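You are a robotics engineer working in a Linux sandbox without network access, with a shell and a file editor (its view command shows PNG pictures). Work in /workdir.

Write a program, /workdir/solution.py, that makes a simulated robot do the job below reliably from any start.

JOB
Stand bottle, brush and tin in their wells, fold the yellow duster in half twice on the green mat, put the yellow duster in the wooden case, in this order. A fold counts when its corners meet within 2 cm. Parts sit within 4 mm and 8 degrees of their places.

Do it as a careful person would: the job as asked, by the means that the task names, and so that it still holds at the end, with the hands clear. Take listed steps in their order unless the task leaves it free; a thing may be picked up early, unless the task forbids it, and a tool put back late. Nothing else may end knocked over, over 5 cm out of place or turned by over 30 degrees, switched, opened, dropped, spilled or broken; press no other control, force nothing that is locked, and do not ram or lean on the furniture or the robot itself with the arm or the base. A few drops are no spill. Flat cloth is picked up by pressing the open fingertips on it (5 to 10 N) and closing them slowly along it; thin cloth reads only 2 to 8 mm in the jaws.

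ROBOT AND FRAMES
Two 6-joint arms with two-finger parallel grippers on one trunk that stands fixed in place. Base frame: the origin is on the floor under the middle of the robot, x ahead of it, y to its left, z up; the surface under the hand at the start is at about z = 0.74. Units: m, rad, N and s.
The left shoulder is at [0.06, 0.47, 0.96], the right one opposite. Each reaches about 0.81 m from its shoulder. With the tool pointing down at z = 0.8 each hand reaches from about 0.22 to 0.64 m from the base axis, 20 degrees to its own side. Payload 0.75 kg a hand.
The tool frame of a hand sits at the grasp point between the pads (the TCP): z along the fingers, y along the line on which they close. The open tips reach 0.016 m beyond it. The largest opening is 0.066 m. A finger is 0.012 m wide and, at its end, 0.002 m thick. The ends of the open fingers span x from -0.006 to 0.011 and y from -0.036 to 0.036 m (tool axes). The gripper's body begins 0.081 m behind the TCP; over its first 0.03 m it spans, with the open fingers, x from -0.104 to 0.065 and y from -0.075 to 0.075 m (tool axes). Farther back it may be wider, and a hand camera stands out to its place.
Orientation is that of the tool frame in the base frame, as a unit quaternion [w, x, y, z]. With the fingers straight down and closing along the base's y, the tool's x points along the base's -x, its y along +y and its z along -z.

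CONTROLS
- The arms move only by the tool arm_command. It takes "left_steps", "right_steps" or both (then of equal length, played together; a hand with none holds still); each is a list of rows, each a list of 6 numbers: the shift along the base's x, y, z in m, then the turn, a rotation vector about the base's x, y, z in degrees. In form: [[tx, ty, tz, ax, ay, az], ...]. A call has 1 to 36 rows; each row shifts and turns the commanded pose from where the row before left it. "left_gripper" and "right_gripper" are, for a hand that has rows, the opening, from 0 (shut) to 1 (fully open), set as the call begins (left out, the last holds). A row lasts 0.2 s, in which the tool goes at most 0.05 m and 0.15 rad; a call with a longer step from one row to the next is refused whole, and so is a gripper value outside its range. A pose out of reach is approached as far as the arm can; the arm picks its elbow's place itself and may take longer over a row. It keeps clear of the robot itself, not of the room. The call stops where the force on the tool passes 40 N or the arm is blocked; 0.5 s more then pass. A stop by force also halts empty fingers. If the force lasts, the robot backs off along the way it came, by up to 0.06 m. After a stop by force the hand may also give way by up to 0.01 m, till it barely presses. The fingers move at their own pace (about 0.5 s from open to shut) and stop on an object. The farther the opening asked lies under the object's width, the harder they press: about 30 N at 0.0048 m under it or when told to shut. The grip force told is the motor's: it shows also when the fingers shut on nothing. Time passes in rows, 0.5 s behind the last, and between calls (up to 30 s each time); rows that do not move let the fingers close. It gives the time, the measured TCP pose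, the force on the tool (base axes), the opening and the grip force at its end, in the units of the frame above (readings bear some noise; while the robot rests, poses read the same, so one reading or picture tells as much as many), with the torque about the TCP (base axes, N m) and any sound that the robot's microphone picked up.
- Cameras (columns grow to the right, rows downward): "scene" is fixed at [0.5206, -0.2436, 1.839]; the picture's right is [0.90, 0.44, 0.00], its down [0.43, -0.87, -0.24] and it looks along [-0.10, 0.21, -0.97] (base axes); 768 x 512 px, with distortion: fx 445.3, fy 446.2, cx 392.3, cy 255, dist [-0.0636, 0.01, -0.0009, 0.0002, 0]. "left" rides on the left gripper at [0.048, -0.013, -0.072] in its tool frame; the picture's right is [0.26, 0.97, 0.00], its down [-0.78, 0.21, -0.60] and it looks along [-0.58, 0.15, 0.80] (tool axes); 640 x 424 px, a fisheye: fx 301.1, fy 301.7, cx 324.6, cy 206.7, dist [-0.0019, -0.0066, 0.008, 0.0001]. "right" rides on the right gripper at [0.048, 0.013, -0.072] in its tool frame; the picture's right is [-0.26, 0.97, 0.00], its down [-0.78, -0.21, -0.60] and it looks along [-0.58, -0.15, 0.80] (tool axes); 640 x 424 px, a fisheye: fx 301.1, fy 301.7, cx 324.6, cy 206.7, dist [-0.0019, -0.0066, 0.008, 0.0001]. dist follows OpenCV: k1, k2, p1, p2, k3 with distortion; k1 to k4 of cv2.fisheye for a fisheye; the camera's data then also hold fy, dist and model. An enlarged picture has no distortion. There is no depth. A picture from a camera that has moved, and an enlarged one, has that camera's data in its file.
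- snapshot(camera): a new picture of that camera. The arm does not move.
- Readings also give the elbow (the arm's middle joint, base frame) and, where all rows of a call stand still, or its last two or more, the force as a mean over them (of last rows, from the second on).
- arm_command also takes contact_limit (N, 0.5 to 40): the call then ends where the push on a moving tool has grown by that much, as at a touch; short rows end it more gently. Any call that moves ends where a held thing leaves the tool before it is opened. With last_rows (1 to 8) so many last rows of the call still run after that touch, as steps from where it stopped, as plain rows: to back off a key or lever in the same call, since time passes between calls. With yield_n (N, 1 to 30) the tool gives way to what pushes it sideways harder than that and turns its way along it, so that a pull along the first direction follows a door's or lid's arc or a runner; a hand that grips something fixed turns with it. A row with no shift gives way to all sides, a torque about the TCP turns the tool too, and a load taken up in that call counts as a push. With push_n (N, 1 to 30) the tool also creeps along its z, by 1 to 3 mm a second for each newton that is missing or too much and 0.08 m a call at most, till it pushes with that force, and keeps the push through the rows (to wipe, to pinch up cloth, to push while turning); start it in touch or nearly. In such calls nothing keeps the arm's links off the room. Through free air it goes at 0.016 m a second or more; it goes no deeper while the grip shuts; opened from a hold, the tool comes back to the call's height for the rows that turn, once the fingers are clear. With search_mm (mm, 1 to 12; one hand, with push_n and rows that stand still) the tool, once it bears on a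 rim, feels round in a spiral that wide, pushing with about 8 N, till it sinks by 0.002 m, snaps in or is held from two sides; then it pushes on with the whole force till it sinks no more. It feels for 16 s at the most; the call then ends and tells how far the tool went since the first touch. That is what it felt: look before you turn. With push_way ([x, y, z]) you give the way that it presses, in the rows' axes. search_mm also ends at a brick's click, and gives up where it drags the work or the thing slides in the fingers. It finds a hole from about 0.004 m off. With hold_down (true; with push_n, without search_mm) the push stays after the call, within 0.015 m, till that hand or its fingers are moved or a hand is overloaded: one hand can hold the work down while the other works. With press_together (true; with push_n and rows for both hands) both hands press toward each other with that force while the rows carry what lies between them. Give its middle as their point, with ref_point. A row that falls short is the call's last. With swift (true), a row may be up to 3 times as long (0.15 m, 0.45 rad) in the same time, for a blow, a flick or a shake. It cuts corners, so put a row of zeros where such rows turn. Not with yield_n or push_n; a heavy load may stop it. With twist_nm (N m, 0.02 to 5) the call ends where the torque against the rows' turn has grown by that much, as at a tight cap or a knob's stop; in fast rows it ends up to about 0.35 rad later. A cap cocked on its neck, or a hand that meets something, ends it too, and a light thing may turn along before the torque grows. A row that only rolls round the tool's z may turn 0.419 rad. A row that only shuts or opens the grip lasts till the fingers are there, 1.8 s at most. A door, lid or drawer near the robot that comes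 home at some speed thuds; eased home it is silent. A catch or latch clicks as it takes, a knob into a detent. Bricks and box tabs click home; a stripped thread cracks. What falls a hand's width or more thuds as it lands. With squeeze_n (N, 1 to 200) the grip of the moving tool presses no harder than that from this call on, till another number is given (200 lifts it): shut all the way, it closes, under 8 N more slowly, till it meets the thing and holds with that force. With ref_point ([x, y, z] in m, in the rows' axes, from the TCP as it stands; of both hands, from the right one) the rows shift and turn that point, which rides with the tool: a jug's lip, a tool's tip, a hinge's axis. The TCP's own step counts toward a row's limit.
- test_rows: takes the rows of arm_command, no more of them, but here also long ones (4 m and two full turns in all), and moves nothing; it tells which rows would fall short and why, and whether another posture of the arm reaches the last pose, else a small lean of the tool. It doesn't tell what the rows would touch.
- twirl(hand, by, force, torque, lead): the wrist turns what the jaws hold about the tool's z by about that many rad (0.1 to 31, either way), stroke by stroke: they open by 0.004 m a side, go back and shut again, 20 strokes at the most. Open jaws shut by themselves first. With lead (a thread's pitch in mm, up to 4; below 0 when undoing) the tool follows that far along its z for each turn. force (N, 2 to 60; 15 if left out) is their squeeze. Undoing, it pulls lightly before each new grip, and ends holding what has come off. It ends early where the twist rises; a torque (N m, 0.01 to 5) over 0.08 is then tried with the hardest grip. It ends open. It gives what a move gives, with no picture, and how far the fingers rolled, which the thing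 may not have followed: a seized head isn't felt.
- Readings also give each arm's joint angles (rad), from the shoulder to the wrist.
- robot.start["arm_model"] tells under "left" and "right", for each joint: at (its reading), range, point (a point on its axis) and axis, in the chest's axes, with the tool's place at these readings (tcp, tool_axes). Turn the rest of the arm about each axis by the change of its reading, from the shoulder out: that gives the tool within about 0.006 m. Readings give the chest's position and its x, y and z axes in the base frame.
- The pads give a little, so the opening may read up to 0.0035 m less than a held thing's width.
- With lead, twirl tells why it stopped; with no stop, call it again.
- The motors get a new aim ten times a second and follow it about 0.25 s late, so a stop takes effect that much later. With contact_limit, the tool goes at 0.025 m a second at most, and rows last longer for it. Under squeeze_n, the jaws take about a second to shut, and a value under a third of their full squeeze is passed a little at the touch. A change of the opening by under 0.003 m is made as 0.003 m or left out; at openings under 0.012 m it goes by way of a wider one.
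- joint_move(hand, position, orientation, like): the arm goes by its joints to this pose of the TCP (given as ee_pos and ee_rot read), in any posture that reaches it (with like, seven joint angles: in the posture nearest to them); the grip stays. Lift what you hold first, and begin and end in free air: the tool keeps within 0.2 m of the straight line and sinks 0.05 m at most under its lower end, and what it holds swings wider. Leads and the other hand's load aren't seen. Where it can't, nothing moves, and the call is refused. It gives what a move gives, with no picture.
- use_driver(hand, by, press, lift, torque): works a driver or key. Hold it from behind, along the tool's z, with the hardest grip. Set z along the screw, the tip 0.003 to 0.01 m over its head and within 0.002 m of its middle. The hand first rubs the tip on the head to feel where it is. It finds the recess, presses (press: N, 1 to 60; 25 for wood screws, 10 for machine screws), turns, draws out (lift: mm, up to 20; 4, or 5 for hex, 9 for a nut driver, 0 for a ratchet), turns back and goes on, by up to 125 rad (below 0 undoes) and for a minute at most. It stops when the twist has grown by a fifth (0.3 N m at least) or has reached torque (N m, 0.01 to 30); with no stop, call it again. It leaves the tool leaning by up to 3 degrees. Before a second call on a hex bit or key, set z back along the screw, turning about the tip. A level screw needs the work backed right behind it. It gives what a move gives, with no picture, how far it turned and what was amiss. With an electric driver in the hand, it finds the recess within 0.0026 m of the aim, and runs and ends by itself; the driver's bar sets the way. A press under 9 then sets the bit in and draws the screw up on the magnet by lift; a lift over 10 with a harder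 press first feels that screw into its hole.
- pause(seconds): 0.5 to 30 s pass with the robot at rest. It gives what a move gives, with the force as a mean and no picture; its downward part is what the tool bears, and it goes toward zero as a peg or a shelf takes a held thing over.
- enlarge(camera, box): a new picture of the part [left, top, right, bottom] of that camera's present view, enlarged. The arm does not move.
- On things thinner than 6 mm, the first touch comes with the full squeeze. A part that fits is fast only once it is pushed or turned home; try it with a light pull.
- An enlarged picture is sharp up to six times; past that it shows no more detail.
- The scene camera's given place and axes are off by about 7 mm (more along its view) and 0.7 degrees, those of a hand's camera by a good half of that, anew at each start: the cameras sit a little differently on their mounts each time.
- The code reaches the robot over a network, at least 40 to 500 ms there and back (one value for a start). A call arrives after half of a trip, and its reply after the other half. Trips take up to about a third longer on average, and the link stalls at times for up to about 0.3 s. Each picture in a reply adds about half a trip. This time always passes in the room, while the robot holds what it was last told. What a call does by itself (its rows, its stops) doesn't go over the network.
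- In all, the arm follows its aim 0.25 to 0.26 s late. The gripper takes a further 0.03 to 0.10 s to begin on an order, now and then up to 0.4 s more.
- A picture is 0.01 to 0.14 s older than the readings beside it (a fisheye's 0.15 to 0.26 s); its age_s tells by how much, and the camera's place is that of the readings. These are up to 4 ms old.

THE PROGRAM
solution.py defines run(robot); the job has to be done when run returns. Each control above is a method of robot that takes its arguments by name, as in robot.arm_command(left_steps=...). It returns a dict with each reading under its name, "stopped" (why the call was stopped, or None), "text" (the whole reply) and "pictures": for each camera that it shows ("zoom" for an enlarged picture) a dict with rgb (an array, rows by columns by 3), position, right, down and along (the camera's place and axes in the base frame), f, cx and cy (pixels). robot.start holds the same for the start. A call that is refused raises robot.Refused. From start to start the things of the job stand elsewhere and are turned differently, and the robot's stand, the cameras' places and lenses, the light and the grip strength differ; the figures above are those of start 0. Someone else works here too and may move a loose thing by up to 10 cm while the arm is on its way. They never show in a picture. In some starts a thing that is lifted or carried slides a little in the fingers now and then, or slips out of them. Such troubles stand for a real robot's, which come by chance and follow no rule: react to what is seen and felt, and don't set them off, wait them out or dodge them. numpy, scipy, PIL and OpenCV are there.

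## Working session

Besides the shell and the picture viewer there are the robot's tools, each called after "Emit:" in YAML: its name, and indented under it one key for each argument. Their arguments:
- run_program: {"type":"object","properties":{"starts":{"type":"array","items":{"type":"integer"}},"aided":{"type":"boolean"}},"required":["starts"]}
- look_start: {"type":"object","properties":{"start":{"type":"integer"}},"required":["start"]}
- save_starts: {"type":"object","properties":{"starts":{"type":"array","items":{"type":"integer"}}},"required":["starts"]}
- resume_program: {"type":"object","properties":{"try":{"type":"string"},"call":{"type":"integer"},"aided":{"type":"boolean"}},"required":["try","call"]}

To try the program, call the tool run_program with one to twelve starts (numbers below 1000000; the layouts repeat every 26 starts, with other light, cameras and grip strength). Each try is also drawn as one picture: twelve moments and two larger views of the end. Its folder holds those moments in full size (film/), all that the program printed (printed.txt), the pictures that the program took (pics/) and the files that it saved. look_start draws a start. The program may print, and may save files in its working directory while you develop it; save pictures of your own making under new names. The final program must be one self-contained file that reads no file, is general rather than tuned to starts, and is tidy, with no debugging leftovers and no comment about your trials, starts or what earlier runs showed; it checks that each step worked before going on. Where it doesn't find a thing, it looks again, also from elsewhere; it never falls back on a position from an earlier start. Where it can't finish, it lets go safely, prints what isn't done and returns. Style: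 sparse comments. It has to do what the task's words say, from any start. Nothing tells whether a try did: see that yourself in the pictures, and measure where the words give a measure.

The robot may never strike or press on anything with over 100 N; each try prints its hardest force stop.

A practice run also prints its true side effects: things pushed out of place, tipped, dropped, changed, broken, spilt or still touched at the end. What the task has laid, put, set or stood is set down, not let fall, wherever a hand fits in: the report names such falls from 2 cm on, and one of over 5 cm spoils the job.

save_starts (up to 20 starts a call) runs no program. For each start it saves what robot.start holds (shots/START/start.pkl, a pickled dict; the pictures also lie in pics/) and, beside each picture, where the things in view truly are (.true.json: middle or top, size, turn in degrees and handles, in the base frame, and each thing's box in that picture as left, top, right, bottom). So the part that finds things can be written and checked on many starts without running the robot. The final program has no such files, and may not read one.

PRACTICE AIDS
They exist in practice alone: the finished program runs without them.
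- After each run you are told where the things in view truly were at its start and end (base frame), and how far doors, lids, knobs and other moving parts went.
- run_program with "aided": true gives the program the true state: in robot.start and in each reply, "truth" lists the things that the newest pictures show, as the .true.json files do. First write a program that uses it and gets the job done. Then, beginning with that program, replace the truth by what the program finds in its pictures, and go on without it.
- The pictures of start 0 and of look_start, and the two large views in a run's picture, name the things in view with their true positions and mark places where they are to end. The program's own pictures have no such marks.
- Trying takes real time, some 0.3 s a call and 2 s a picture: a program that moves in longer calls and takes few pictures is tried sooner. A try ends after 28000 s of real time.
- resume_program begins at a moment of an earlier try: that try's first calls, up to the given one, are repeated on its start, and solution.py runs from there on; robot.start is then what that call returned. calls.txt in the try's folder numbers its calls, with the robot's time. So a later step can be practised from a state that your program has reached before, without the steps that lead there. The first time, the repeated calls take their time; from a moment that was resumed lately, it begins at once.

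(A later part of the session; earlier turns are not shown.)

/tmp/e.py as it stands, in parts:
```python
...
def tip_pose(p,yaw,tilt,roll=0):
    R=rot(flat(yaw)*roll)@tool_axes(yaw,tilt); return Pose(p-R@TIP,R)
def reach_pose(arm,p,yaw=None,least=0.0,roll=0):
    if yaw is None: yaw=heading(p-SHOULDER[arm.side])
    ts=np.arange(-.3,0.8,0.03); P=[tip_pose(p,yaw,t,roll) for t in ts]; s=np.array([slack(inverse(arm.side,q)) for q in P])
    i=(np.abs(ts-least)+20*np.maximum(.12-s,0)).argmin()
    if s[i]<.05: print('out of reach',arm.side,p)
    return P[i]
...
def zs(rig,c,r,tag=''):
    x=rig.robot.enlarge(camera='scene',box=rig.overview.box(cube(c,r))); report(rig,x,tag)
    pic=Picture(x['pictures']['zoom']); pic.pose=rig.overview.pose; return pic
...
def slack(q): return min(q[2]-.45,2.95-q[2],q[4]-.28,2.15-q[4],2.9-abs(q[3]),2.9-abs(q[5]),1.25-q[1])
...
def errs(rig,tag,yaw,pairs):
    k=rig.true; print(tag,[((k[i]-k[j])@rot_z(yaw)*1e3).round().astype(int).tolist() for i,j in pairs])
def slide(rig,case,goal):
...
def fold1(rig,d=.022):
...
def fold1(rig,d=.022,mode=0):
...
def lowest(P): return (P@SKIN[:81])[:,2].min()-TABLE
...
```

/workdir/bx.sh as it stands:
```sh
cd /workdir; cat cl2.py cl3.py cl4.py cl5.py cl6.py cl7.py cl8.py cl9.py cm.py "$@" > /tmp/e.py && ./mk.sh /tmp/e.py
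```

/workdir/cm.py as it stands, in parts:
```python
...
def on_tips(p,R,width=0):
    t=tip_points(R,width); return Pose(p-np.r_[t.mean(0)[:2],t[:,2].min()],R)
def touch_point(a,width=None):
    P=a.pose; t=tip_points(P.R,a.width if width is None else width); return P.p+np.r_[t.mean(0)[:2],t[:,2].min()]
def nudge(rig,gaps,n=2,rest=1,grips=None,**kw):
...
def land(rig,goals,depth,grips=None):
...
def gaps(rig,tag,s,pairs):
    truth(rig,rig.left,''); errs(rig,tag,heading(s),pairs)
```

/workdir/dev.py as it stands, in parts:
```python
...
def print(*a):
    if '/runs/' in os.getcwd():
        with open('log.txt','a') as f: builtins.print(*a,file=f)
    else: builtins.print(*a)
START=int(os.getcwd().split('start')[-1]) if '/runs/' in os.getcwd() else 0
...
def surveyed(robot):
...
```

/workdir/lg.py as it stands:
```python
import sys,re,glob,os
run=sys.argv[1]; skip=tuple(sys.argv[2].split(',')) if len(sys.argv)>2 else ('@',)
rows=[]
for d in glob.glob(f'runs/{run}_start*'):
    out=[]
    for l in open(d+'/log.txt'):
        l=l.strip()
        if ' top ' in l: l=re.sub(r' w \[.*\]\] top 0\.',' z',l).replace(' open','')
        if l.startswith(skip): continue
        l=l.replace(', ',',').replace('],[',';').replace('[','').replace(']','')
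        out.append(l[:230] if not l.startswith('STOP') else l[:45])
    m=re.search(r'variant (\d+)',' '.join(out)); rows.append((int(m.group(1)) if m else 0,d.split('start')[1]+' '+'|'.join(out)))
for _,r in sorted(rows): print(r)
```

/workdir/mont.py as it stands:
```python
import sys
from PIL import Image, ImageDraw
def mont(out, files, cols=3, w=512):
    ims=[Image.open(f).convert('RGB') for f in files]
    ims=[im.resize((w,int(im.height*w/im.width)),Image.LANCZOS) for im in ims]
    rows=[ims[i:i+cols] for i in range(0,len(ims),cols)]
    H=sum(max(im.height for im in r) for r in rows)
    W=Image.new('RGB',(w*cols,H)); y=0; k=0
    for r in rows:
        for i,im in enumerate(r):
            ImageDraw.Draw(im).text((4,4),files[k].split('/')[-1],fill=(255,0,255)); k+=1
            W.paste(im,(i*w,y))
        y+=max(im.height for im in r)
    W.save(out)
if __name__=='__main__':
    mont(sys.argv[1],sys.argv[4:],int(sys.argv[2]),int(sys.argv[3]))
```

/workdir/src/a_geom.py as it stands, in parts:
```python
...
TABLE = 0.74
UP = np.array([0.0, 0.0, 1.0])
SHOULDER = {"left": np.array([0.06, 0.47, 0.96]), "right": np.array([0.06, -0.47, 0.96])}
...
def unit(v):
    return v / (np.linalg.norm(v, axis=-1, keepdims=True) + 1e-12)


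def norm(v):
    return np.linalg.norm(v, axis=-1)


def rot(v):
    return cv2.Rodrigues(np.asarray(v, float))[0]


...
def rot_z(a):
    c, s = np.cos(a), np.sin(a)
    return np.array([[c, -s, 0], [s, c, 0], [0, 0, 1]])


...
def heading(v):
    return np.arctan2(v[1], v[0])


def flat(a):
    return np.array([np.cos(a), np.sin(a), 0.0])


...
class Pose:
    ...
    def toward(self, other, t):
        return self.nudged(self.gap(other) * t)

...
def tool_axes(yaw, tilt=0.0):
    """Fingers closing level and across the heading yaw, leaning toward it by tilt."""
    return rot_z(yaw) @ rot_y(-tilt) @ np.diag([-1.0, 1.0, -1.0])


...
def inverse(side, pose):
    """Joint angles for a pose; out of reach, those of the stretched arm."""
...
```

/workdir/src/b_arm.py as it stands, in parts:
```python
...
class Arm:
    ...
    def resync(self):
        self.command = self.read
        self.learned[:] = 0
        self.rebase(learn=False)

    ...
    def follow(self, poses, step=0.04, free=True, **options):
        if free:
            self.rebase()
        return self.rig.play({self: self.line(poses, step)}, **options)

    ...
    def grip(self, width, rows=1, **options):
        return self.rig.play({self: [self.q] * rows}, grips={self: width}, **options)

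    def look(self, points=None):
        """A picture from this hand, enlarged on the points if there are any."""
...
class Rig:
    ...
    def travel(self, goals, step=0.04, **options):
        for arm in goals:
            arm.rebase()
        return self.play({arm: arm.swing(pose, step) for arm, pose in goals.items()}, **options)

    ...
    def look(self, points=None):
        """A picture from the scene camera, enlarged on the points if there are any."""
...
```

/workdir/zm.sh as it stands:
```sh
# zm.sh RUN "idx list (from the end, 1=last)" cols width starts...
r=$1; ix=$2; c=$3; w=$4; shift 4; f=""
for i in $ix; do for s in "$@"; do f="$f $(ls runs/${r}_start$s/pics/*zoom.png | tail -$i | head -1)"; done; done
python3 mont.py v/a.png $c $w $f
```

```bash
cd /workdir; python3 lg.py 033 "out,w ,tip,FOLD1,e1" | cut -c1-620; ./zm.sh 033 "1" 6 300 2 8 10 3 13 22 28 34 36 29 39 48
```

```text
2 variant 0 2.5 0.002 0.066|a -5,3,3;3,-8,4|pd F 7,6 z np.float64(1.9),np.float64(1.3) 4 2,1|in -5,5,0;3,5,0|b -4,6,2;5,2,0|bottom 1,-6;-6,2|pd F 4,5 z np.float64(2.4),np.float64(1.6) 2 0,1|in -8,2,1;-4,2,0|b -6,6,1;-2,-1,0|bottom 0,-2;-1,-1|take F 8,4 -60.   6. 4.6 1.6 -29 0.0023|c -11,15,15;1,-1,1|lift -9,10,15;1,-1,1|held 0,-1,1;-6,4,42;-17,5,22|FOLD2 z764 0.3 AD 21 BC 4 max 27|e2 -2,-4,1;22,-6,14;2,-7,19
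8 variant 1 4 0.002 0.066|a -1,-6,3;8,-6,2|pd F 7,2 z np.float64(1.6),np.float64(0.5) 4 1,1|in -8,1,8;1,6,0|b -4,4,4;6,3,0|bottom -9,0;-6,-3|pd F 5,5 z np.float64(1.7),np.float64(0.8) 3 1,1|in -6,1,3;-4,2,0|b -8,5,2;1,-2,1|bottom 0,-3;-1,-2|take F 7,4 -61.   5. 5.4 1.  -27 0.007|c -6,-1,32;2,-2,1|lift -18,-2,25;2,-2,1|held -9,0,1;-6,-4,35;-11,1,30|FOLD2 z781 0.28 AD 36 BC 10 max 58|e2 -10,-1,1;-23,-12,12;-49,3,31
10 variant 2 6 0.002 0.066|a -8,2,3;2,-11,1|pd F 6,2 z np.float64(2.4),np.float64(1.4) 4 1,2|in -9,-2,8;-1,8,0|b -8,5,6;3,4,0|bottom 0,0;-2,2|pd F 6,3 z np.float64(2.2),np.float64(1.4) 2 1,1|in -6,-3,8;-2,3,0|b -7,5,5;0,1,0|bottom 0,-2;0,0|take F 9,6 -60.   5. 8.8 1.8 -23 0.0022|c 7,6,14;1,2,0|lift -11,7,22;1,3,0|held -1,-4,0;7,6,17;-166,-33,1|FOLD2 z777 0.35 AD 156 BC 6 max 167|e2 -3,-5,0;-10,-9,3;-163,-37,2
3 variant 3 2.5 0.005 0.066|a 4,-3,6;16,0,2|pd F 6,3 z np.float64(1.7),np.float64(0.5) 3 1,1|in -4,0,10;-1,1,3|b -4,6,3;2,-2,2|bottom -7,-4;-5,-3|pd F 3,1 z np.float64(1.9),np.float64(0.7) 4 0,0|in -4,-3,4;-2,0,2|b -5,4,3;0,-2,1|bottom -2,-3;-3,-2|take F 4,5 -62.   4. 4.5 1.4 -33 0.003|c 0,2,0;4,-1,1|lift 1,2,1;11,-1,2|held -10,-1,0;-32,-2,25;-33,0,23|FOLD2 z768 0.3 AD 24 BC 10 max 40|e2 -10,-3,1;30,-2,8;8,-4,17
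13 variant 4 4 0.005 0.066|a -1,1,1;6,-1,1|pd F 3,1 z np.float64(1.9),np.float64(1.4) 4 1,1|in -9,7,1;2,-1,13|b -4,8,0;1,-1,1|bottom -3,-6;-4,-3|pd F 4,4 z np.float64(2.0),np.float64(1.4) 3 1,1|in -3,-6,1;3,-1,4|b -4,2,0;4,-1,1|bottom 0,-2;-3,-2|take F 9,4 -60.   6. 5.7 1.4 -23 0.0017|c -1,6,12;1,-1,1|lift -20,-3,39;0,0,1|held 1,1,0;-25,-6,38;-147,-54,5|FOLD2 z782 0.36 AD 165 BC 2 max 165|e2 -1,-2,1;-1,-1,21;-158,-50,5
22 variant 5 6 0.005 0.066|a 3,-3,9;13,0,1|pd F 3,1 z np.float64(3.4),np.float64(1.5) 3 1,1|in -7,1,14;0,-4,6|b -3,6,3;2,-4,1|bottom -9,-3;-6,-4|pd F 3,4 z np.float64(3.5),np.float64(1.1) 4 1,1|in -6,-3,7;0,-2,6|b -4,1,4;2,-3,1|bottom 0,-2;-5,0|take F 10,7 -60.   6. 10.5  3.2 -23 0.0018|c -19,-17,19;3,-3,2|lift -37,-16,20;3,-3,1|held -3,3,1;-8,13,19;-154,-52,2|FOLD2 z772 0.36 AD 180 BC 4 max 180|e2 -3,3,1;12,12,1;-155,-54,2
28 variant 6 2.5 0.002 0.056|a -17,13,10;-3,-12,5|pd F 4,2 z np.float64(2.0),np.float64(0.6) 4 1,2|in -11,12,6;1,4,0|b -9,12,6;1,3,1|bottom 9,-6;-1,4|pd F 2,2 z np.float64(1.8),np.float64(0.8) 2 1,1|in -9,-1,8;-4,3,0|b -14,12,7;-4,-1,0|bottom 1,0;0,0|take F 7,2 -51.   6. 3.2 0.8 -24 0.0066|c -22,15,34;-3,0,0|lift -40,12,22;-2,-1,0|held 1,-1,1;15,4,32;-32,6,9|FOLD2 z788 0.28 AD 57 BC 2 max 57|e2 1,-1,0;23,-12,0;-20,8,32
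34 variant 7 4 0.002 0.056|unseen right|a 8,-9,4;18,-4,2|pd F 1,3 z np.float64(1.9),np.float64(0.9) 4 3,2|in 10,-18,10;8,3,0|b 7,-6,5;8,2,1|bottom -17,-4;-12,-5|pd F 1,3 z np.float64(1.7),np.float64(1.5) 3 1,1|in 10,-13,1;8,2,2|b 8,-8,5;9,1,0|bottom -11,-4;-8,-10|take F 10,1 -51.   5.  3.9 -0.1 -28 0.0025|c 0,-4,-2;16,2,3|lift 1,-3,-3;17,3,2|held -16,-7,0;-18,10,33;-17,6,34|FOLD2 z778 0.3 AD 37 BC 18 max 78|e2 -16,-7,0;56,21,8;21,8,12
36 variant 8 6 0.002 0.056|a -1,-3,2;8,-1,3|pd F 2,6 z np.float64(0.8),np.float64(1.9) 4 1,1|in -6,9,5;0,4,0|b -6,10,0;2,2,0|bottom -6,-2;-3,-3|pd F 2,7 z np.float64(0.9),np.float64(2.3) 4 2,1|in -6,0,2;-3,1,0|b -5,4,0;0,-1,1|bottom -1,-1;-1,-1|take F 10,1 -50.   6.  5.7 -0.3 -22 0.0035|c 1,-4,1;1,-2,1|lift -4,-7,21;-1,-1,0|held 0,1,1;5,12,5;-157,-55,2|FOLD2 z773 0.37 AD 155 BC 3 max 166|e2 -3,0,0;-12,1,2;-157,-55,2
29 variant 9 2.5 0.005 0.056|a -5,3,7;4,0,5|pd F 3,2 z np.float64(1.5),np.float64(0.9) 3 1,1|in -9,4,9;1,1,0|b -8,8,9;3,4,2|bottom -1,-1;-3,-2|pd F 2,-1 z np.float64(2.0),np.float64(1.5) 2 1,0|in -5,-1,6;-3,10,2|b -8,8,6;-1,11,1|bottom 0,-1;0,-1|take F 8,5 -50.   5. 4.2 1.6 -22 0.0026|c -16,23,34;0,8,1|lift -16,24,40;-1,9,1|held 4,-10,0;-7,-8,51;-38,19,10|FOLD2 z764 0.29 AD 20 BC 11 max 40|e2 4,-10,0;37,-11,7;32,6,16
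39 variant 10 4 0.005 0.056|a -8,2,6;17,-17,1|pd F 4,4 z np.float64(2.1),np.float64(1.3) 4 1,1|in -10,5,0;7,-10,12|b -12,16,0;14,-13,1|bottom 0,-6;-6,3|pd F 4,3 z np.float64(2.2),np.float64(1.2) 4 2,2|in -4,-4,3;12,-7,15|b -9,14,0;15,-10,1|bottom 1,-2;0,3|take F 8,8 -48.   7. 5.2 1.6 -16 0.0017|c -17,11,24;16,-10,1|lift -18,13,10;16,-10,1|held -14,10,0;4,-9,32;-11,3,35|FOLD2 z764 0.28 AD 17 BC 17 max 41|e2 -14,10,0;13,-21,3;3,-12,13
48 variant 11 6 0.005 0.056|a -5,-5,1;5,-2,3|pd F 3,2 z np.float64(1.1),np.float64(0.6) 4 1,1|in -8,9,5;-5,4,0|b -8,12,3;-2,1,0|bottom -7,2;-3,-1|pd F 1,0 z np.float64(1.3),np.float64(0.5) 4 2,1|in -10,-2,11;-2,3,0|b -7,3,5;-1,1,0|bottom 0,0;0,0|take F 6,7 -50.   6. 5.8 0.  -21 0.0031|c 1,7,12;2,-2,1|lift -14,4,26;2,1,0|held -3,-5,0;17,5,20;-125,-58,3|FOLD2 z787 0.35 AD 157 BC 12 max 157|e2 -9,-8,0;18,-1,0;-129,-56,3
```

View /workdir/v/a.png

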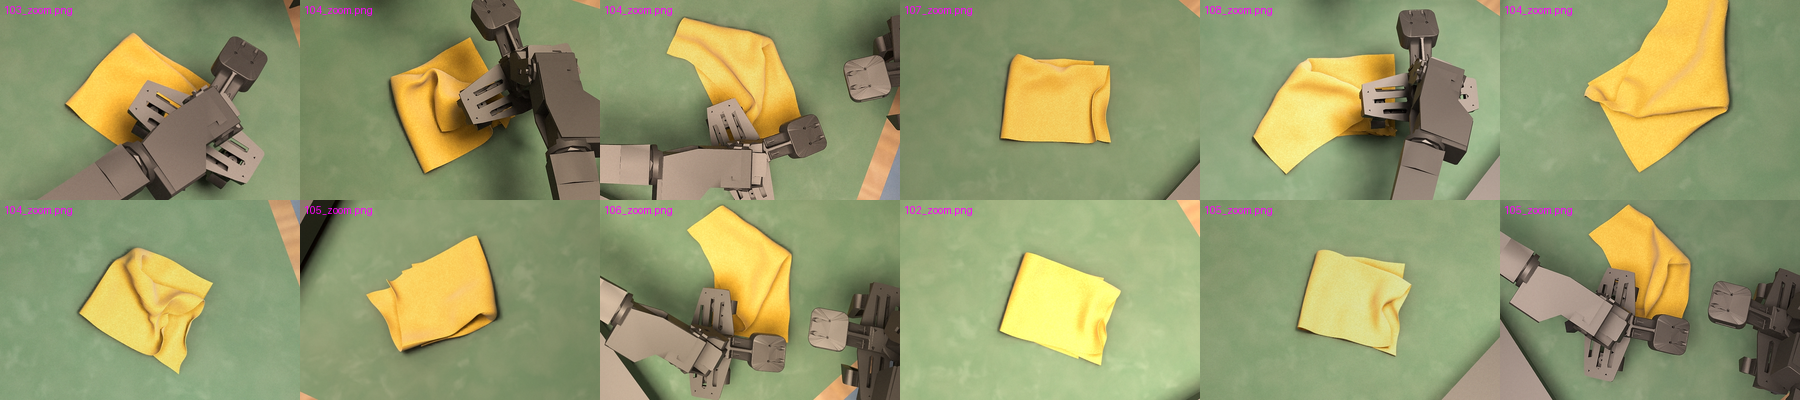

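```bash
cd /workdir; cat >> cm.py <<'EOF'
def aside(rig,*arms):
    for _ in range(3):
        if not rig.travel({a:Pose([.3,a.sign*.5,.98],tool_axes(-a.sign*.3)) for a in arms or rig.arms}): break
        print('STOP aside',rig.state['stopped'][30:70])
def reachable(arm,p,R):
    out=np.cross(UP,flat(heading(SHOULDER[arm.side]-p))); best=None
    for t in sorted(np.arange(-.4,.85,.025),key=abs):
        P=on_tips(p,rot(out*t)@R); s=slack(inverse(arm.side,P))
        if s>.12: return P
        if best is None or s>best[0]: best=s,P
    print('out of reach',arm.side,p,round(best[0],2)); return best[1]
def take_corner(rig,a,p,R,op,depth=.003):
    P=on_tips(p,R,op); F=land(rig,{a:P},depth,{a:op})
    for _ in range(3):
        nudge(rig,{a:np.zeros(3)},7,0,{a:0},squeeze_n=30)
        if a.width<.012: break
    print('scoop F',F,'z%.1f'%((touch_point(a)[2]-TABLE)*1e3),a.width); a.resync()
def peel_path(a,p,M,s,v,R0,R1,r,phi,end,n=12):
    out=[]; w=v*np.cos(phi)+UP*np.sin(phi); a0=np.arctan2((p-M)@v,-(p-M)@s); a1=np.arctan2((end-M)@v,-(end-M)@s)
    on=lambda th:M+r*(w*np.sin(th)-s*np.cos(th))
    for t in np.linspace(0,1,n+1)[1:]:
        q=on(a0+(a1-a0)*t)+(p-on(a0))*max(0,1-t*3)+(end-on(a1))*max(0,t*3-2)+s*.025*np.sin(min(t*2,1)*np.pi)
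        Q=reachable(a,q,Pose(p,R0).toward(Pose(p,R1),min(1,t*1.15)).R); out.append(Q+UP*max(0,.012-lowest(Q)))
    return out
EOF
cat > e26.py <<'EOF'
def run(robot):
    rig,case=surveyed(robot); L,R=rig.arms
    V=[2,8,10,3,13,22,28,34,36,29,39,48].index(START)
    phi=np.radians([20,35,50][V%3]); slot=[.009,.022][V//3%2]; d=[.02,.016][V//6]; print('variant',V,round(np.degrees(phi)),slot,d)
    home=np.array([.44,.39,TABLE]); slide(rig,case,home); aside(rig)
    T,v,s,y,o=fold1(rig,.022,0,.003,0,np.array([.378,.06,TABLE])); pairs=[(0,3),(1,2)]
    s=unit(T(3)-T(2)); v=np.cross(s,UP); errs(rig,'a',heading(s),pairs); k0=rig.true
    if norm(T(1)-T(2))>.05: return
    g=unit(s+v); K=max(T(1),T(2),key=lambda p:p@g); K=T([1,2])+g*((K-T([1,2]))@g); G=T([0,3]); M=T([2,3]); R0=tool_axes(heading(g),.75); R1=tool_axes(heading(s-v),-.8)
    rig.travel({L:reach_pose(L,K+g*d,heading(g),.3)+UP*.05},grips={L:.064},rest=1)
    p=K+g*d; L.follow([on_tips(p,R0)+UP*.04]); take_corner(rig,L,p,R0,.066); L.follow([on_tips(p+UP*.012,R0)],.008,free=False)
    e=unit(s-v); path=peel_path(L,p+UP*.012,M,s,v,R0,R1,.107,phi,G-s*.036+v*.022+UP*.018); all4=[(0,3),(1,3),(2,3)]
    rig.travel({R:tip_pose(M+v*.26-s*.05+UP*.12,heading(-v)-.2,.45)},grips={R:.066})
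    for i in range(0,12,3):
        r=L.follow(path[i:i+3],.015,rest=1); R.look()
        if r: print('STOP',r)
    gaps(rig,'held',s,all4)
    L.grip(slot,6); R.look(); gaps(rig,'slot',s,all4); Q=L.aim
    for _ in range(2):
        if not L.follow([Q+e*.03,Q+e*.05+UP*.02,Q+e*.06+UP*.06],.008): break
    aside(rig); zs(rig,G+(v-s)*.06,[.11,.11,0],'FOLD2'); errs(rig,'e2',heading(s),all4); print('D',((rig.true-k0)[3]@rot_z(heading(s))*1e3).round())
EOF
./bx.sh e26.py
```

```text
(no output)
```

Emit:
run_program:
  starts: [2,8,10,3,13,22,28,34,36,29,39,48]
  aided: true

```text
start 2: the program ran to its end; ended at 99 s after 55 calls; force stops 0; side effects: none; picture: runs/034_start2/film.png
truly, at the start (base frame, m): fluid bottle middle [0.62, 0.411, 0.782], turned -1.0 degrees; record brush middle [0.516, 0.405, 0.759], turned -2.0 degrees; putty tin middle [0.314, 0.382, 0.757], turned -145.0 degrees; yellow duster middle [0.555, -0.097, 0.74], its own corners [[0.384, 0.004, 0.741], [0.474, -0.271, 0.741], [0.717, -0.196, 0.741], [0.627, 0.078, 0.743]], 100% lying open; green mat top [0.435, 0.07, 0.74], turned 90.0 degrees; wooden case top [0.496, 0.21, 0.745], turned -90.0 degrees
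truly, at the end (base frame, m): fluid bottle middle [0.62, 0.423, 0.782], turned -19.0 degrees; record brush middle [0.468, 0.509, 0.759], turned 0.0 degrees; putty tin middle [0.29, 0.394, 0.757], turned -106.0 degrees; yellow duster middle [0.49, 0.043, 0.747], its own corners [[0.479, 0.134, 0.743], [0.47, 0.122, 0.764], [0.478, 0.119, 0.759], [0.484, 0.131, 0.741]], 27% lying open; green mat top [0.435, 0.07, 0.74], turned 90.0 degrees; wooden case top [0.411, 0.389, 0.745], turned -90.0 degrees; switch spacer middle [0.475, -0.568, 0.807], turned -90.0 degrees; switch spacer middle [0.475, -0.568, 0.783], turned -90.0 degrees; green wafer middle [0.475, -0.6, 0.795], turned -90.0 degrees; switch spacer middle [0.475, -0.632, 0.807], turned -90.0 degrees; selector base middle [0.475, -0.6, 0.8], turned -90.0 degrees; wooden case middle [0.44, 0.389, 0.755], turned -90.0 degrees; scrap tray middle [0.49, -0.4, 0.752], turned -90.0 degrees; new wafer middle [0.45, -0.795, 0.765], turned -90.0 degrees; burnt wafer middle [0.61, -0.61, 0.743], turned -98.0 degrees; scale plate middle [0.545, -0.795, 0.764], turned -90.0 degrees

start 8: the program ran to its end; ended at 96 s after 55 calls; force stops 0; side effects: none; picture: runs/034_start8/film.png
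truly, at the start (base frame, m): fluid bottle middle [0.702, 0.256, 0.782], turned 22.0 degrees; record brush middle [0.578, 0.409, 0.759], turned -168.0 degrees; putty tin middle [0.467, 0.426, 0.757], turned 88.0 degrees; yellow duster middle [0.501, -0.119, 0.74], its own corners [[0.337, -0.006, 0.741], [0.408, -0.287, 0.741], [0.655, -0.23, 0.741], [0.584, 0.051, 0.743]], 100% lying open; green mat top [0.435, 0.07, 0.74], turned 90.0 degrees; wooden case top [0.496, 0.21, 0.745], turned -90.0 degrees; wooden case middle [0.525, 0.21, 0.755], turned -90.0 degrees
truly, at the end (base frame, m): fluid bottle middle [0.702, 0.256, 0.782], turned 22.0 degrees; record brush middle [0.542, 0.499, 0.759], turned 178.0 degrees; putty tin middle [0.454, 0.506, 0.757], turned 45.0 degrees; yellow duster middle [0.509, 0.038, 0.746], its own corners [[0.512, 0.124, 0.741], [0.515, 0.129, 0.752], [0.523, 0.122, 0.745], [0.509, 0.121, 0.741]], 28% lying open; green mat top [0.435, 0.07, 0.74], turned 90.0 degrees; wooden case top [0.411, 0.382, 0.745], turned -92.0 degrees; switch spacer middle [0.475, -0.568, 0.807], turned -90.0 degrees; switch spacer middle [0.475, -0.568, 0.783], turned -90.0 degrees; green wafer middle [0.475, -0.6, 0.795], turned -90.0 degrees; selector base middle [0.475, -0.6, 0.8], turned -90.0 degrees; wooden case middle [0.44, 0.381, 0.755], turned -92.0 degrees; scrap tray middle [0.49, -0.4, 0.752], turned -90.0 degrees; new wafer middle [0.45, -0.795, 0.765], turned -90.0 degrees; burnt wafer middle [0.61, -0.61, 0.743], turned -98.0 degrees; scale plate middle [0.545, -0.795, 0.764], turned -90.0 degrees; parking board middle [0.55, -0.795, 0.751], turned -90.0 degrees

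start 10: the program ran to its end; ended at 109 s after 56 calls; force stops 1, the hardest at 40 N; side effects: none; picture: runs/034_start10/film.png
truly, at the start (base frame, m): fluid bottle middle [0.644, 0.43, 0.782], turned 54.0 degrees; record brush middle [0.479, 0.422, 0.759], turned 15.0 degrees; putty tin middle [0.575, 0.385, 0.757], turned -39.0 degrees; yellow duster middle [0.55, -0.104, 0.74], its own corners [[0.44, 0.063, 0.741], [0.401, -0.224, 0.741], [0.651, -0.264, 0.741], [0.691, 0.022, 0.743]], 100% lying open; green mat top [0.435, 0.07, 0.74], turned 90.0 degrees; wooden case top [0.496, 0.21, 0.745], turned -90.0 degrees; wooden case middle [0.525, 0.21, 0.755], turned -90.0 degrees
truly, at the end (base frame, m): fluid bottle middle [0.644, 0.43, 0.782], turned 54.0 degrees; record brush middle [0.448, 0.497, 0.759], turned -1.0 degrees; putty tin middle [0.556, 0.5, 0.757], turned -120.0 degrees; yellow duster middle [0.489, 0.027, 0.748], its own corners [[0.492, 0.114, 0.743], [0.505, 0.107, 0.772], [0.499, 0.106, 0.775], [0.495, 0.111, 0.741]], 26% lying open; green mat top [0.435, 0.07, 0.74], turned 90.0 degrees; wooden case top [0.411, 0.378, 0.745], turned -91.0 degrees; switch spacer middle [0.475, -0.568, 0.807], turned -90.0 degrees; switch spacer middle [0.475, -0.568, 0.783], turned -90.0 degrees; green wafer middle [0.475, -0.6, 0.795], turned -90.0 degrees; switch spacer middle [0.475, -0.632, 0.807], turned -90.0 degrees; selector base middle [0.475, -0.6, 0.8], turned -90.0 degrees; wooden case middle [0.44, 0.377, 0.755], turned -91.0 degrees; scrap tray middle [0.49, -0.4, 0.752], turned -90.0 degrees; new wafer middle [0.45, -0.795, 0.765], turned -90.0 degrees; burnt wafer middle [0.61, -0.61, 0.743], turned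 -98.0 degrees; scale plate middle [0.545, -0.795, 0.764], turned -90.0 degrees

start 3: the program ran to its end; ended at 114 s after 55 calls; force stops 0; side effects: none; picture: runs/034_start3/film.png
truly, at the start (base frame, m): fluid bottle middle [0.598, 0.371, 0.782], turned 158.0 degrees; record brush middle [0.685, 0.352, 0.759], turned 141.0 degrees; putty tin middle [0.308, 0.308, 0.757], turned 151.0 degrees; yellow duster middle [0.498, -0.175, 0.74], its own corners [[0.372, -0.02, 0.741], [0.362, -0.309, 0.741], [0.615, -0.323, 0.741], [0.625, -0.035, 0.743]], 100% lying open; green mat top [0.435, 0.02, 0.74], turned 90.0 degrees; wooden case top [0.496, 0.16, 0.745], turned -90.0 degrees
truly, at the end (base frame, m): fluid bottle middle [0.585, 0.49, 0.782], turned 46.0 degrees; record brush middle [0.685, 0.352, 0.759], turned 141.0 degrees; putty tin middle [0.289, 0.314, 0.757], turned 163.0 degrees; yellow duster middle [0.473, 0.034, 0.748], its own corners [[0.456, 0.113, 0.748], [0.495, 0.103, 0.78], [0.438, 0.061, 0.76], [0.456, 0.119, 0.741]], 25% lying open; green mat top [0.435, 0.02, 0.74], turned 90.0 degrees; wooden case top [0.41, 0.384, 0.745], turned -90.0 degrees; switch spacer middle [0.475, -0.618, 0.807], turned -90.0 degrees; switch spacer middle [0.475, -0.618, 0.783], turned -90.0 degrees; green wafer middle [0.475, -0.65, 0.795], turned -90.0 degrees; switch spacer middle [0.475, -0.682, 0.807], turned -90.0 degrees; scrap tray middle [0.49, -0.45, 0.752], turned -90.0 degrees; wooden case middle [0.439, 0.384, 0.755], turned -90.0 degrees; selector base middle [0.475, -0.65, 0.8], turned -90.0 degrees; burnt wafer middle [0.61, -0.66, 0.743], turned -98.0 degrees; new wafer middle [0.45, -0.845, 0.765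], turned -90.0 degrees

start 13: the program ran to its end; ended at 128 s after 55 calls; force stops 0; side effects: none; picture: runs/034_start13/film.png
truly, at the start (base frame, m): fluid bottle middle [0.661, 0.303, 0.782], turned -94.0 degrees; record brush middle [0.467, 0.367, 0.759], turned -27.0 degrees; putty tin middle [0.346, 0.286, 0.757], turned -169.0 degrees; yellow duster middle [0.499, -0.167, 0.74], its own corners [[0.367, -0.018, 0.741], [0.369, -0.307, 0.741], [0.622, -0.31, 0.741], [0.62, -0.021, 0.743]], 100% lying open; green mat top [0.435, 0.02, 0.74], turned 90.0 degrees; wooden case top [0.496, 0.16, 0.745], turned -90.0 degrees; wooden case middle [0.525, 0.16, 0.755], turned -90.0 degrees
truly, at the end (base frame, m): fluid bottle middle [0.661, 0.303, 0.782], turned -94.0 degrees; record brush middle [0.419, 0.533, 0.759], turned -21.0 degrees; putty tin middle [0.288, 0.315, 0.757], turned -81.0 degrees; yellow duster middle [0.494, 0.036, 0.746], its own corners [[0.502, 0.128, 0.742], [0.498, 0.124, 0.761], [0.498, 0.114, 0.762], [0.499, 0.123, 0.741]], 27% lying open; green mat top [0.435, 0.02, 0.74], turned 90.0 degrees; wooden case top [0.409, 0.385, 0.745], turned -90.0 degrees; switch spacer middle [0.475, -0.618, 0.807], turned -90.0 degrees; switch spacer middle [0.475, -0.618, 0.783], turned -90.0 degrees; green wafer middle [0.475, -0.65, 0.795], turned -90.0 degrees; wooden case middle [0.438, 0.384, 0.755], turned -90.0 degrees; switch spacer middle [0.475, -0.682, 0.807], turned -90.0 degrees; scrap tray middle [0.49, -0.45, 0.752], turned -90.0 degrees; selector base middle [0.475, -0.65, 0.8], turned -90.0 degrees; burnt wafer middle [0.61, -0.66, 0.743], turned -98.0 degrees; new wafer middle [0.45,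 -0.845, 0.765], turned -90.0 degrees

start 22: the program ran to its end; ended at 103 s after 55 calls; force stops 1, the hardest at 40 N; side effects: none; picture: runs/034_start22/film.png
truly, at the start (base frame, m): fluid bottle middle [0.701, 0.239, 0.782], turned -169.0 degrees; record brush middle [0.372, 0.361, 0.759], turned 133.0 degrees; putty tin middle [0.455, 0.34, 0.757], turned 44.0 degrees; yellow duster middle [0.549, -0.145, 0.74], its own corners [[0.435, 0.018, 0.741], [0.403, -0.27, 0.741], [0.655, -0.303, 0.741], [0.686, -0.015, 0.743]], 100% lying open; green mat top [0.435, 0.02, 0.74], turned 90.0 degrees; wooden case top [0.496, 0.16, 0.745], turned -90.0 degrees; wooden case middle [0.525, 0.16, 0.755], turned -90.0 degrees
truly, at the end (base frame, m): fluid bottle middle [0.701, 0.239, 0.782], turned -169.0 degrees; record brush middle [0.31, 0.504, 0.759], turned 178.0 degrees; putty tin middle [0.403, 0.531, 0.757], turned 15.0 degrees; yellow duster middle [0.518, 0.014, 0.748], its own corners [[0.527, 0.099, 0.743], [0.535, 0.102, 0.76], [0.492, 0.065, 0.766], [0.522, 0.099, 0.741]], 25% lying open; green mat top [0.435, 0.02, 0.74], turned 90.0 degrees; wooden case top [0.414, 0.382, 0.745], turned -91.0 degrees; scrap tray middle [0.49, -0.45, 0.752], turned -90.0 degrees; wooden case middle [0.443, 0.381, 0.755], turned -91.0 degrees; selector base middle [0.475, -0.65, 0.8], turned -90.0 degrees; burnt wafer middle [0.61, -0.66, 0.743], turned -98.0 degrees; new wafer middle [0.45, -0.845, 0.765], turned -90.0 degrees

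start 28: the program ran to its end; ended at 99 s after 55 calls; force stops 0; side effects: none; picture: runs/034_start28/film.png
truly, at the start (base frame, m): fluid bottle middle [0.62, 0.411, 0.782], turned -1.0 degrees; record brush middle [0.516, 0.405, 0.759], turned -2.0 degrees; putty tin middle [0.314, 0.382, 0.757], turned -145.0 degrees; yellow duster middle [0.555, -0.097, 0.74], its own corners [[0.384, 0.004, 0.741], [0.474, -0.27, 0.741], [0.717, -0.196, 0.741], [0.627, 0.078, 0.743]], 100% lying open; green mat top [0.435, 0.07, 0.74], turned 90.0 degrees; wooden case top [0.496, 0.21, 0.745], turned -90.0 degrees; wooden case middle [0.525, 0.21, 0.755], turned -90.0 degrees
truly, at the end (base frame, m): fluid bottle middle [0.62, 0.416, 0.782], turned -8.0 degrees; record brush middle [0.469, 0.512, 0.759], turned 0.0 degrees; putty tin middle [0.287, 0.396, 0.757], turned -101.0 degrees; yellow duster middle [0.492, 0.041, 0.749], its own corners [[0.495, 0.135, 0.745], [0.488, 0.125, 0.761], [0.488, 0.125, 0.763], [0.494, 0.123, 0.741]], 27% lying open; green mat top [0.435, 0.07, 0.74], turned 90.0 degrees; wooden case top [0.408, 0.392, 0.745], turned -90.0 degrees; switch spacer middle [0.475, -0.568, 0.807], turned -90.0 degrees; switch spacer middle [0.475, -0.568, 0.783], turned -90.0 degrees; green wafer middle [0.475, -0.6, 0.795], turned -90.0 degrees; switch spacer middle [0.475, -0.632, 0.807], turned -90.0 degrees; selector base middle [0.475, -0.6, 0.8], turned -90.0 degrees; wooden case middle [0.437, 0.392, 0.755], turned -90.0 degrees; scrap tray middle [0.49, -0.4, 0.752], turned -90.0 degrees; new wafer middle [0.45, -0.795, 0.765], turned -90.0 degrees; burnt wafer middle [0.61, -0.61, 0.743], turned -98.0 degrees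; scale plate middle [0.545, -0.795, 0.764], turned -90.0 degrees

start 34: the program ran to its end; ended at 97 s after 56 calls; force stops 1, the hardest at 40 N; side effects: none; picture: runs/034_start34/film.png
truly, at the start (base frame, m): fluid bottle middle [0.702, 0.256, 0.782], turned 22.0 degrees; record brush middle [0.578, 0.409, 0.759], turned -168.0 degrees; putty tin middle [0.467, 0.426, 0.757], turned 88.0 degrees; yellow duster middle [0.501, -0.119, 0.74], its own corners [[0.337, -0.006, 0.741], [0.408, -0.287, 0.741], [0.655, -0.23, 0.741], [0.584, 0.051, 0.743]], 100% lying open; green mat top [0.435, 0.07, 0.74], turned 90.0 degrees; wooden case top [0.496, 0.21, 0.745], turned -90.0 degrees; wooden case middle [0.525, 0.21, 0.755], turned -90.0 degrees
truly, at the end (base frame, m): fluid bottle middle [0.702, 0.256, 0.782], turned 22.0 degrees; record brush middle [0.54, 0.504, 0.759], turned 179.0 degrees; putty tin middle [0.449, 0.51, 0.757], turned 29.0 degrees; yellow duster middle [0.525, 0.041, 0.746], its own corners [[0.538, 0.123, 0.741], [0.531, 0.133, 0.752], [0.541, 0.139, 0.756], [0.525, 0.117, 0.74]], 28% lying open; green mat top [0.435, 0.07, 0.74], turned 90.0 degrees; wooden case top [0.414, 0.386, 0.745], turned -91.0 degrees; switch spacer middle [0.475, -0.568, 0.807], turned -90.0 degrees; switch spacer middle [0.475, -0.568, 0.783], turned -90.0 degrees; green wafer middle [0.475, -0.6, 0.795], turned -90.0 degrees; selector base middle [0.475, -0.6, 0.8], turned -90.0 degrees; wooden case middle [0.443, 0.385, 0.755], turned -91.0 degrees; scrap tray middle [0.49, -0.4, 0.752], turned -90.0 degrees; new wafer middle [0.45, -0.795, 0.765], turned -90.0 degrees; burnt wafer middle [0.61, -0.61, 0.743],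 turned -98.0 degrees; scale plate middle [0.545, -0.795, 0.764], turned -90.0 degrees; parking board middle [0.55, -0.795, 0.751], turned -90.0 degrees

start 36: the program ran to its end; ended at 113 s after 55 calls; force stops 0; side effects: none; picture: runs/034_start36/film.png
truly, at the start (base frame, m): fluid bottle middle [0.644, 0.43, 0.782], turned 54.0 degrees; record brush middle [0.479, 0.422, 0.759], turned 15.0 degrees; putty tin middle [0.575, 0.385, 0.757], turned -39.0 degrees; yellow duster middle [0.55, -0.104, 0.74], its own corners [[0.44, 0.063, 0.741], [0.401, -0.224, 0.741], [0.651, -0.264, 0.741], [0.691, 0.022, 0.743]], 100% lying open; green mat top [0.435, 0.07, 0.74], turned 90.0 degrees; wooden case top [0.496, 0.21, 0.745], turned -90.0 degrees; wooden case middle [0.525, 0.21, 0.755], turned -90.0 degrees
truly, at the end (base frame, m): fluid bottle middle [0.644, 0.43, 0.782], turned 54.0 degrees; record brush middle [0.448, 0.498, 0.759], turned -2.0 degrees; putty tin middle [0.555, 0.5, 0.757], turned -129.0 degrees; yellow duster middle [0.487, 0.031, 0.749], its own corners [[0.508, 0.129, 0.743], [0.521, 0.103, 0.747], [0.498, 0.1, 0.756], [0.514, 0.121, 0.741]], 28% lying open; green mat top [0.435, 0.07, 0.74], turned 90.0 degrees; wooden case top [0.409, 0.379, 0.745], turned -91.0 degrees; switch spacer middle [0.475, -0.568, 0.807], turned -90.0 degrees; switch spacer middle [0.475, -0.568, 0.783], turned -90.0 degrees; green wafer middle [0.475, -0.6, 0.795], turned -90.0 degrees; switch spacer middle [0.475, -0.632, 0.807], turned -90.0 degrees; selector base middle [0.475, -0.6, 0.8], turned -90.0 degrees; wooden case middle [0.438, 0.378, 0.755], turned -91.0 degrees; scrap tray middle [0.49, -0.4, 0.752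], turned -90.0 degrees; new wafer middle [0.45, -0.795, 0.765], turned -90.0 degrees; burnt wafer middle [0.61, -0.61, 0.743], turned -98.0 degrees; scale plate middle [0.545, -0.795, 0.764], turned -90.0 degrees

start 29: the program ran to its end; ended at 107 s after 55 calls; force stops 0; side effects: none; picture: runs/034_start29/film.png
truly, at the start (base frame, m): fluid bottle middle [0.598, 0.371, 0.782], turned 158.0 degrees; record brush middle [0.685, 0.352, 0.759], turned 141.0 degrees; putty tin middle [0.308, 0.308, 0.757], turned 151.0 degrees; yellow duster middle [0.498, -0.175, 0.74], its own corners [[0.372, -0.02, 0.741], [0.362, -0.309, 0.741], [0.615, -0.323, 0.741], [0.625, -0.035, 0.743]], 100% lying open; green mat top [0.435, 0.02, 0.74], turned 90.0 degrees; wooden case top [0.496, 0.16, 0.745], turned -90.0 degrees
truly, at the end (base frame, m): fluid bottle middle [0.584, 0.483, 0.782], turned 53.0 degrees; record brush middle [0.685, 0.352, 0.759], turned 141.0 degrees; putty tin middle [0.286, 0.319, 0.757], turned -178.0 degrees; yellow duster middle [0.488, 0.06, 0.747], its own corners [[0.484, 0.151, 0.741], [0.504, 0.143, 0.755], [0.503, 0.143, 0.756], [0.486, 0.144, 0.741]], 26% lying open; green mat top [0.435, 0.02, 0.74], turned 90.0 degrees; wooden case top [0.406, 0.385, 0.745], turned -90.0 degrees; switch spacer middle [0.475, -0.618, 0.807], turned -90.0 degrees; switch spacer middle [0.475, -0.618, 0.783], turned -90.0 degrees; green wafer middle [0.475, -0.65, 0.795], turned -90.0 degrees; switch spacer middle [0.475, -0.682, 0.807], turned -90.0 degrees; scrap tray middle [0.49, -0.45, 0.752], turned -90.0 degrees; wooden case middle [0.435, 0.385, 0.755], turned -90.0 degrees; selector base middle [0.475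, -0.65, 0.8], turned -90.0 degrees; burnt wafer middle [0.61, -0.66, 0.743], turned -98.0 degrees; new wafer middle [0.45, -0.845, 0.765], turned -90.0 degrees

start 39: the program ran to its end; ended at 97 s after 55 calls; force stops 0; side effects: none; picture: runs/034_start39/film.png
truly, at the start (base frame, m): fluid bottle middle [0.661, 0.303, 0.782], turned -94.0 degrees; record brush middle [0.467, 0.367, 0.759], turned -27.0 degrees; putty tin middle [0.346, 0.286, 0.757], turned -169.0 degrees; yellow duster middle [0.499, -0.167, 0.74], its own corners [[0.367, -0.018, 0.741], [0.369, -0.307, 0.741], [0.622, -0.31, 0.741], [0.62, -0.021, 0.743]], 100% lying open; green mat top [0.435, 0.02, 0.74], turned 90.0 degrees; wooden case top [0.496, 0.16, 0.745], turned -90.0 degrees; wooden case middle [0.525, 0.16, 0.755], turned -90.0 degrees
truly, at the end (base frame, m): fluid bottle middle [0.661, 0.303, 0.782], turned -94.0 degrees; record brush middle [0.42, 0.529, 0.759], turned -24.0 degrees; putty tin middle [0.288, 0.315, 0.757], turned -81.0 degrees; yellow duster middle [0.494, 0.05, 0.745], its own corners [[0.498, 0.143, 0.741], [0.508, 0.141, 0.752], [0.5, 0.136, 0.76], [0.495, 0.135, 0.741]], 27% lying open; green mat top [0.435, 0.02, 0.74], turned 90.0 degrees; wooden case top [0.41, 0.384, 0.745], turned -90.0 degrees; switch spacer middle [0.475, -0.618, 0.807], turned -90.0 degrees; switch spacer middle [0.475, -0.618, 0.783], turned -90.0 degrees; green wafer middle [0.475, -0.65, 0.795], turned -90.0 degrees; switch spacer middle [0.475, -0.682, 0.807], turned -90.0 degrees; wooden case middle [0.439, 0.384, 0.755], turned -90.0 degrees; scrap tray middle [0.49, -0.45, 0.752], turned -90.0 degrees; selector base middle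 [0.475, -0.65, 0.8], turned -90.0 degrees; burnt wafer middle [0.61, -0.66, 0.743], turned -98.0 degrees; new wafer middle [0.45, -0.845, 0.765], turned -90.0 degrees

start 48: the program ran to its end; ended at 104 s after 55 calls; force stops 0; side effects: none; picture: runs/034_start48/film.png
truly, at the start (base frame, m): fluid bottle middle [0.701, 0.239, 0.782], turned -169.0 degrees; record brush middle [0.372, 0.361, 0.759], turned 133.0 degrees; putty tin middle [0.455, 0.34, 0.757], turned 44.0 degrees; yellow duster middle [0.549, -0.145, 0.74], its own corners [[0.435, 0.018, 0.741], [0.403, -0.27, 0.741], [0.655, -0.303, 0.741], [0.686, -0.015, 0.743]], 100% lying open; green mat top [0.435, 0.02, 0.74], turned 90.0 degrees; wooden case top [0.496, 0.16, 0.745], turned -90.0 degrees; wooden case middle [0.525, 0.16, 0.755], turned -90.0 degrees
truly, at the end (base frame, m): fluid bottle middle [0.701, 0.239, 0.782], turned -169.0 degrees; record brush middle [0.301, 0.518, 0.759], turned 159.0 degrees; putty tin middle [0.403, 0.532, 0.757], turned 8.0 degrees; yellow duster middle [0.498, 0.027, 0.744], its own corners [[0.515, 0.126, 0.741], [0.505, 0.112, 0.757], [0.508, 0.103, 0.757], [0.513, 0.116, 0.741]], 28% lying open; green mat top [0.435, 0.02, 0.74], turned 90.0 degrees; wooden case top [0.41, 0.383, 0.745], turned -91.0 degrees; scrap tray middle [0.49, -0.45, 0.752], turned -90.0 degrees; wooden case middle [0.439, 0.383, 0.755], turned -91.0 degrees; selector base middle [0.475, -0.65, 0.8], turned -90.0 degrees; burnt wafer middle [0.61, -0.66, 0.743], turned -98.0 degrees; new wafer middle [0.45, -0.845, 0.765], turned -90.0 degrees
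```

```bash
cd /workdir; python3 lg.py 034 "w ,tip,FOLD1,e1" | cut -c1-620; ./zm.sh 034 "1" 6 300 2 8 10 3 13 22 28 34 36 29 39 48
```

```text
2 variant 0 20 0.009 0.02|a -6,1,4;1,-7,1|scoop F 2 z2.7 0.0023|held -1,6,2;-26,-28,37;-21,-24,35|slot -1,6,2;-16,-24,36;-15,-24,33|FOLD2 z778 0.27 AD 6 BC 10 max 28|e2 -1,6,2;-16,4,23;-13,-4,18|D -17.  13.   0.
8 variant 1 35 0.009 0.02|a 3,-10,3;12,-3,3|scoop F 0 z-0.6 0.0027|held 5,-2,2;-27,-37,40;-14,-29,39|slot 6,-1,2;-24,-34,36;-9,-28,36|FOLD2 z767 0.28 AD 4 BC 13 max 15|e2 4,0,0;10,2,11;11,-8,4|D -13.   6.   0.
10 variant 2 50 0.009 0.02|a -2,2,3;8,-5,1|STOP stopped in row 1 (left hand): the force |scoop F 4 z3.4 0.0032|held 0,4,3;-20,-26,45;-28,-28,52|slot 0,4,2;-19,-22,35;-22,-19,50|FOLD2 z776 0.26 AD 5 BC 7 max 35|e2 0,4,2;5,-10,31;0,-6,34|D -14.   7.   0.
3 variant 3 20 0.022 0.02|a -9,-5,6;3,-14,2|scoop F 4 z0.4 0.0026|held -4,-4,7;-4,-43,47;-2,-49,59|slot -5,-4,7;6,-38,45;-55,-33,21|FOLD2 z781 0.25 AD 9 BC 74 max 74|e2 -4,-4,7;18,-38,39;-53,-30,19|D -36.  23.   0.
13 variant 4 35 0.022 0.02|a 2,-7,2;9,0,3|scoop F 3 z1.7 0.0027|held 5,1,1;-28,-32,39;-20,-29,44|slot 5,1,1;-19,-17,35;-19,-17,40|FOLD2 z776 0.27 AD 6 BC 10 max 25|e2 6,2,1;0,1,20;-7,-6,21|D -11.   5.   0.
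22 variant 5 50 0.022 0.02|a 1,-7,4;12,-9,7|STOP stopped in row 1 (left hand): the force |scoop F 4 z4.2 0.0032|held 4,-3,4;-7,-37,40;-3,-43,54|slot 4,-3,3;0,-32,40;1,-53,54|FOLD2 z773 0.25 AD 5 BC 57 max 57|e2 4,-3,2;12,-5,19;-44,-11,25|D -23.  12.   0.
28 variant 6 20 0.009 0.016|a 2,-1,5;11,1,2|scoop F 6 z1.9 0.0022|held 9,8,3;-28,-30,36;-22,-24,42|slot 9,8,3;-26,-26,37;-16,-24,44|FOLD2 z788 0.27 AD 13 BC 2 max 23|e2 9,8,4;-3,6,20;-3,6,22|D -12.   8.   0.
34 variant 7 35 0.009 0.016|stall 0.0018,0.0083|a 11,-13,2;19,-1,3|scoop F -1 z0.1 0.0029|held 14,-3,1;-14,-35,43;-14,-43,56|slot 14,-5,1;-5,-28,40;-6,-32,60|FOLD2 z776 0.28 AD 14 BC 12 max 32|e2 14,-3,1;15,9,12;26,7,16|D -13.   6.  -1.
36 variant 8 50 0.009 0.016|a -2,4,4;7,3,3|scoop F 1 z0.7 0.002|held 0,10,3;-27,-14,32;-30,-16,34|slot 0,10,2;-6,-17,5;-31,-16,32|FOLD2 z784 0.28 AD 10 BC 25 max 33|e2 0,10,2;-6,-18,6;-26,-6,15|D -1. -0.  0.
29 variant 9 20 0.022 0.016|a -2,-6,1;5,-2,4|scoop F 2 z-0.5 0.0026|held 4,6,1;-22,-40,44;-18,-39,48|slot 4,6,1;-17,-31,39;-11,-33,45|FOLD2 z78 0.26 AD 7 BC 1 max 26|e2 3,7,0;13,-13,14;12,-12,15|D -16.   9.   0.
39 variant 10 35 0.022 0.016|a -3,-3,1;4,-1,6|scoop F 4 z1.5 0.0023|held 8,5,1;-18,-35,41;-11,-30,44|slot 8,4,0;-11,-28,41;0,-29,41|FOLD2 z762 0.27 AD 9 BC 12 max 20|e2 8,4,0;14,-4,11;4,-3,19|D -21.  10.   0.
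48 variant 11 50 0.022 0.016|a 3,-1,1;9,0,2|scoop F 8 z1.7 0.0023|held 8,6,0;-34,-24,32;-29,-21,37|slot 8,6,0;-23,-14,33;-19,-14,30|FOLD2 z761 0.28 AD 10 BC 9 max 29|e2 8,6,0;-9,2,16;-12,-6,16|D -4.  1.  0.
```

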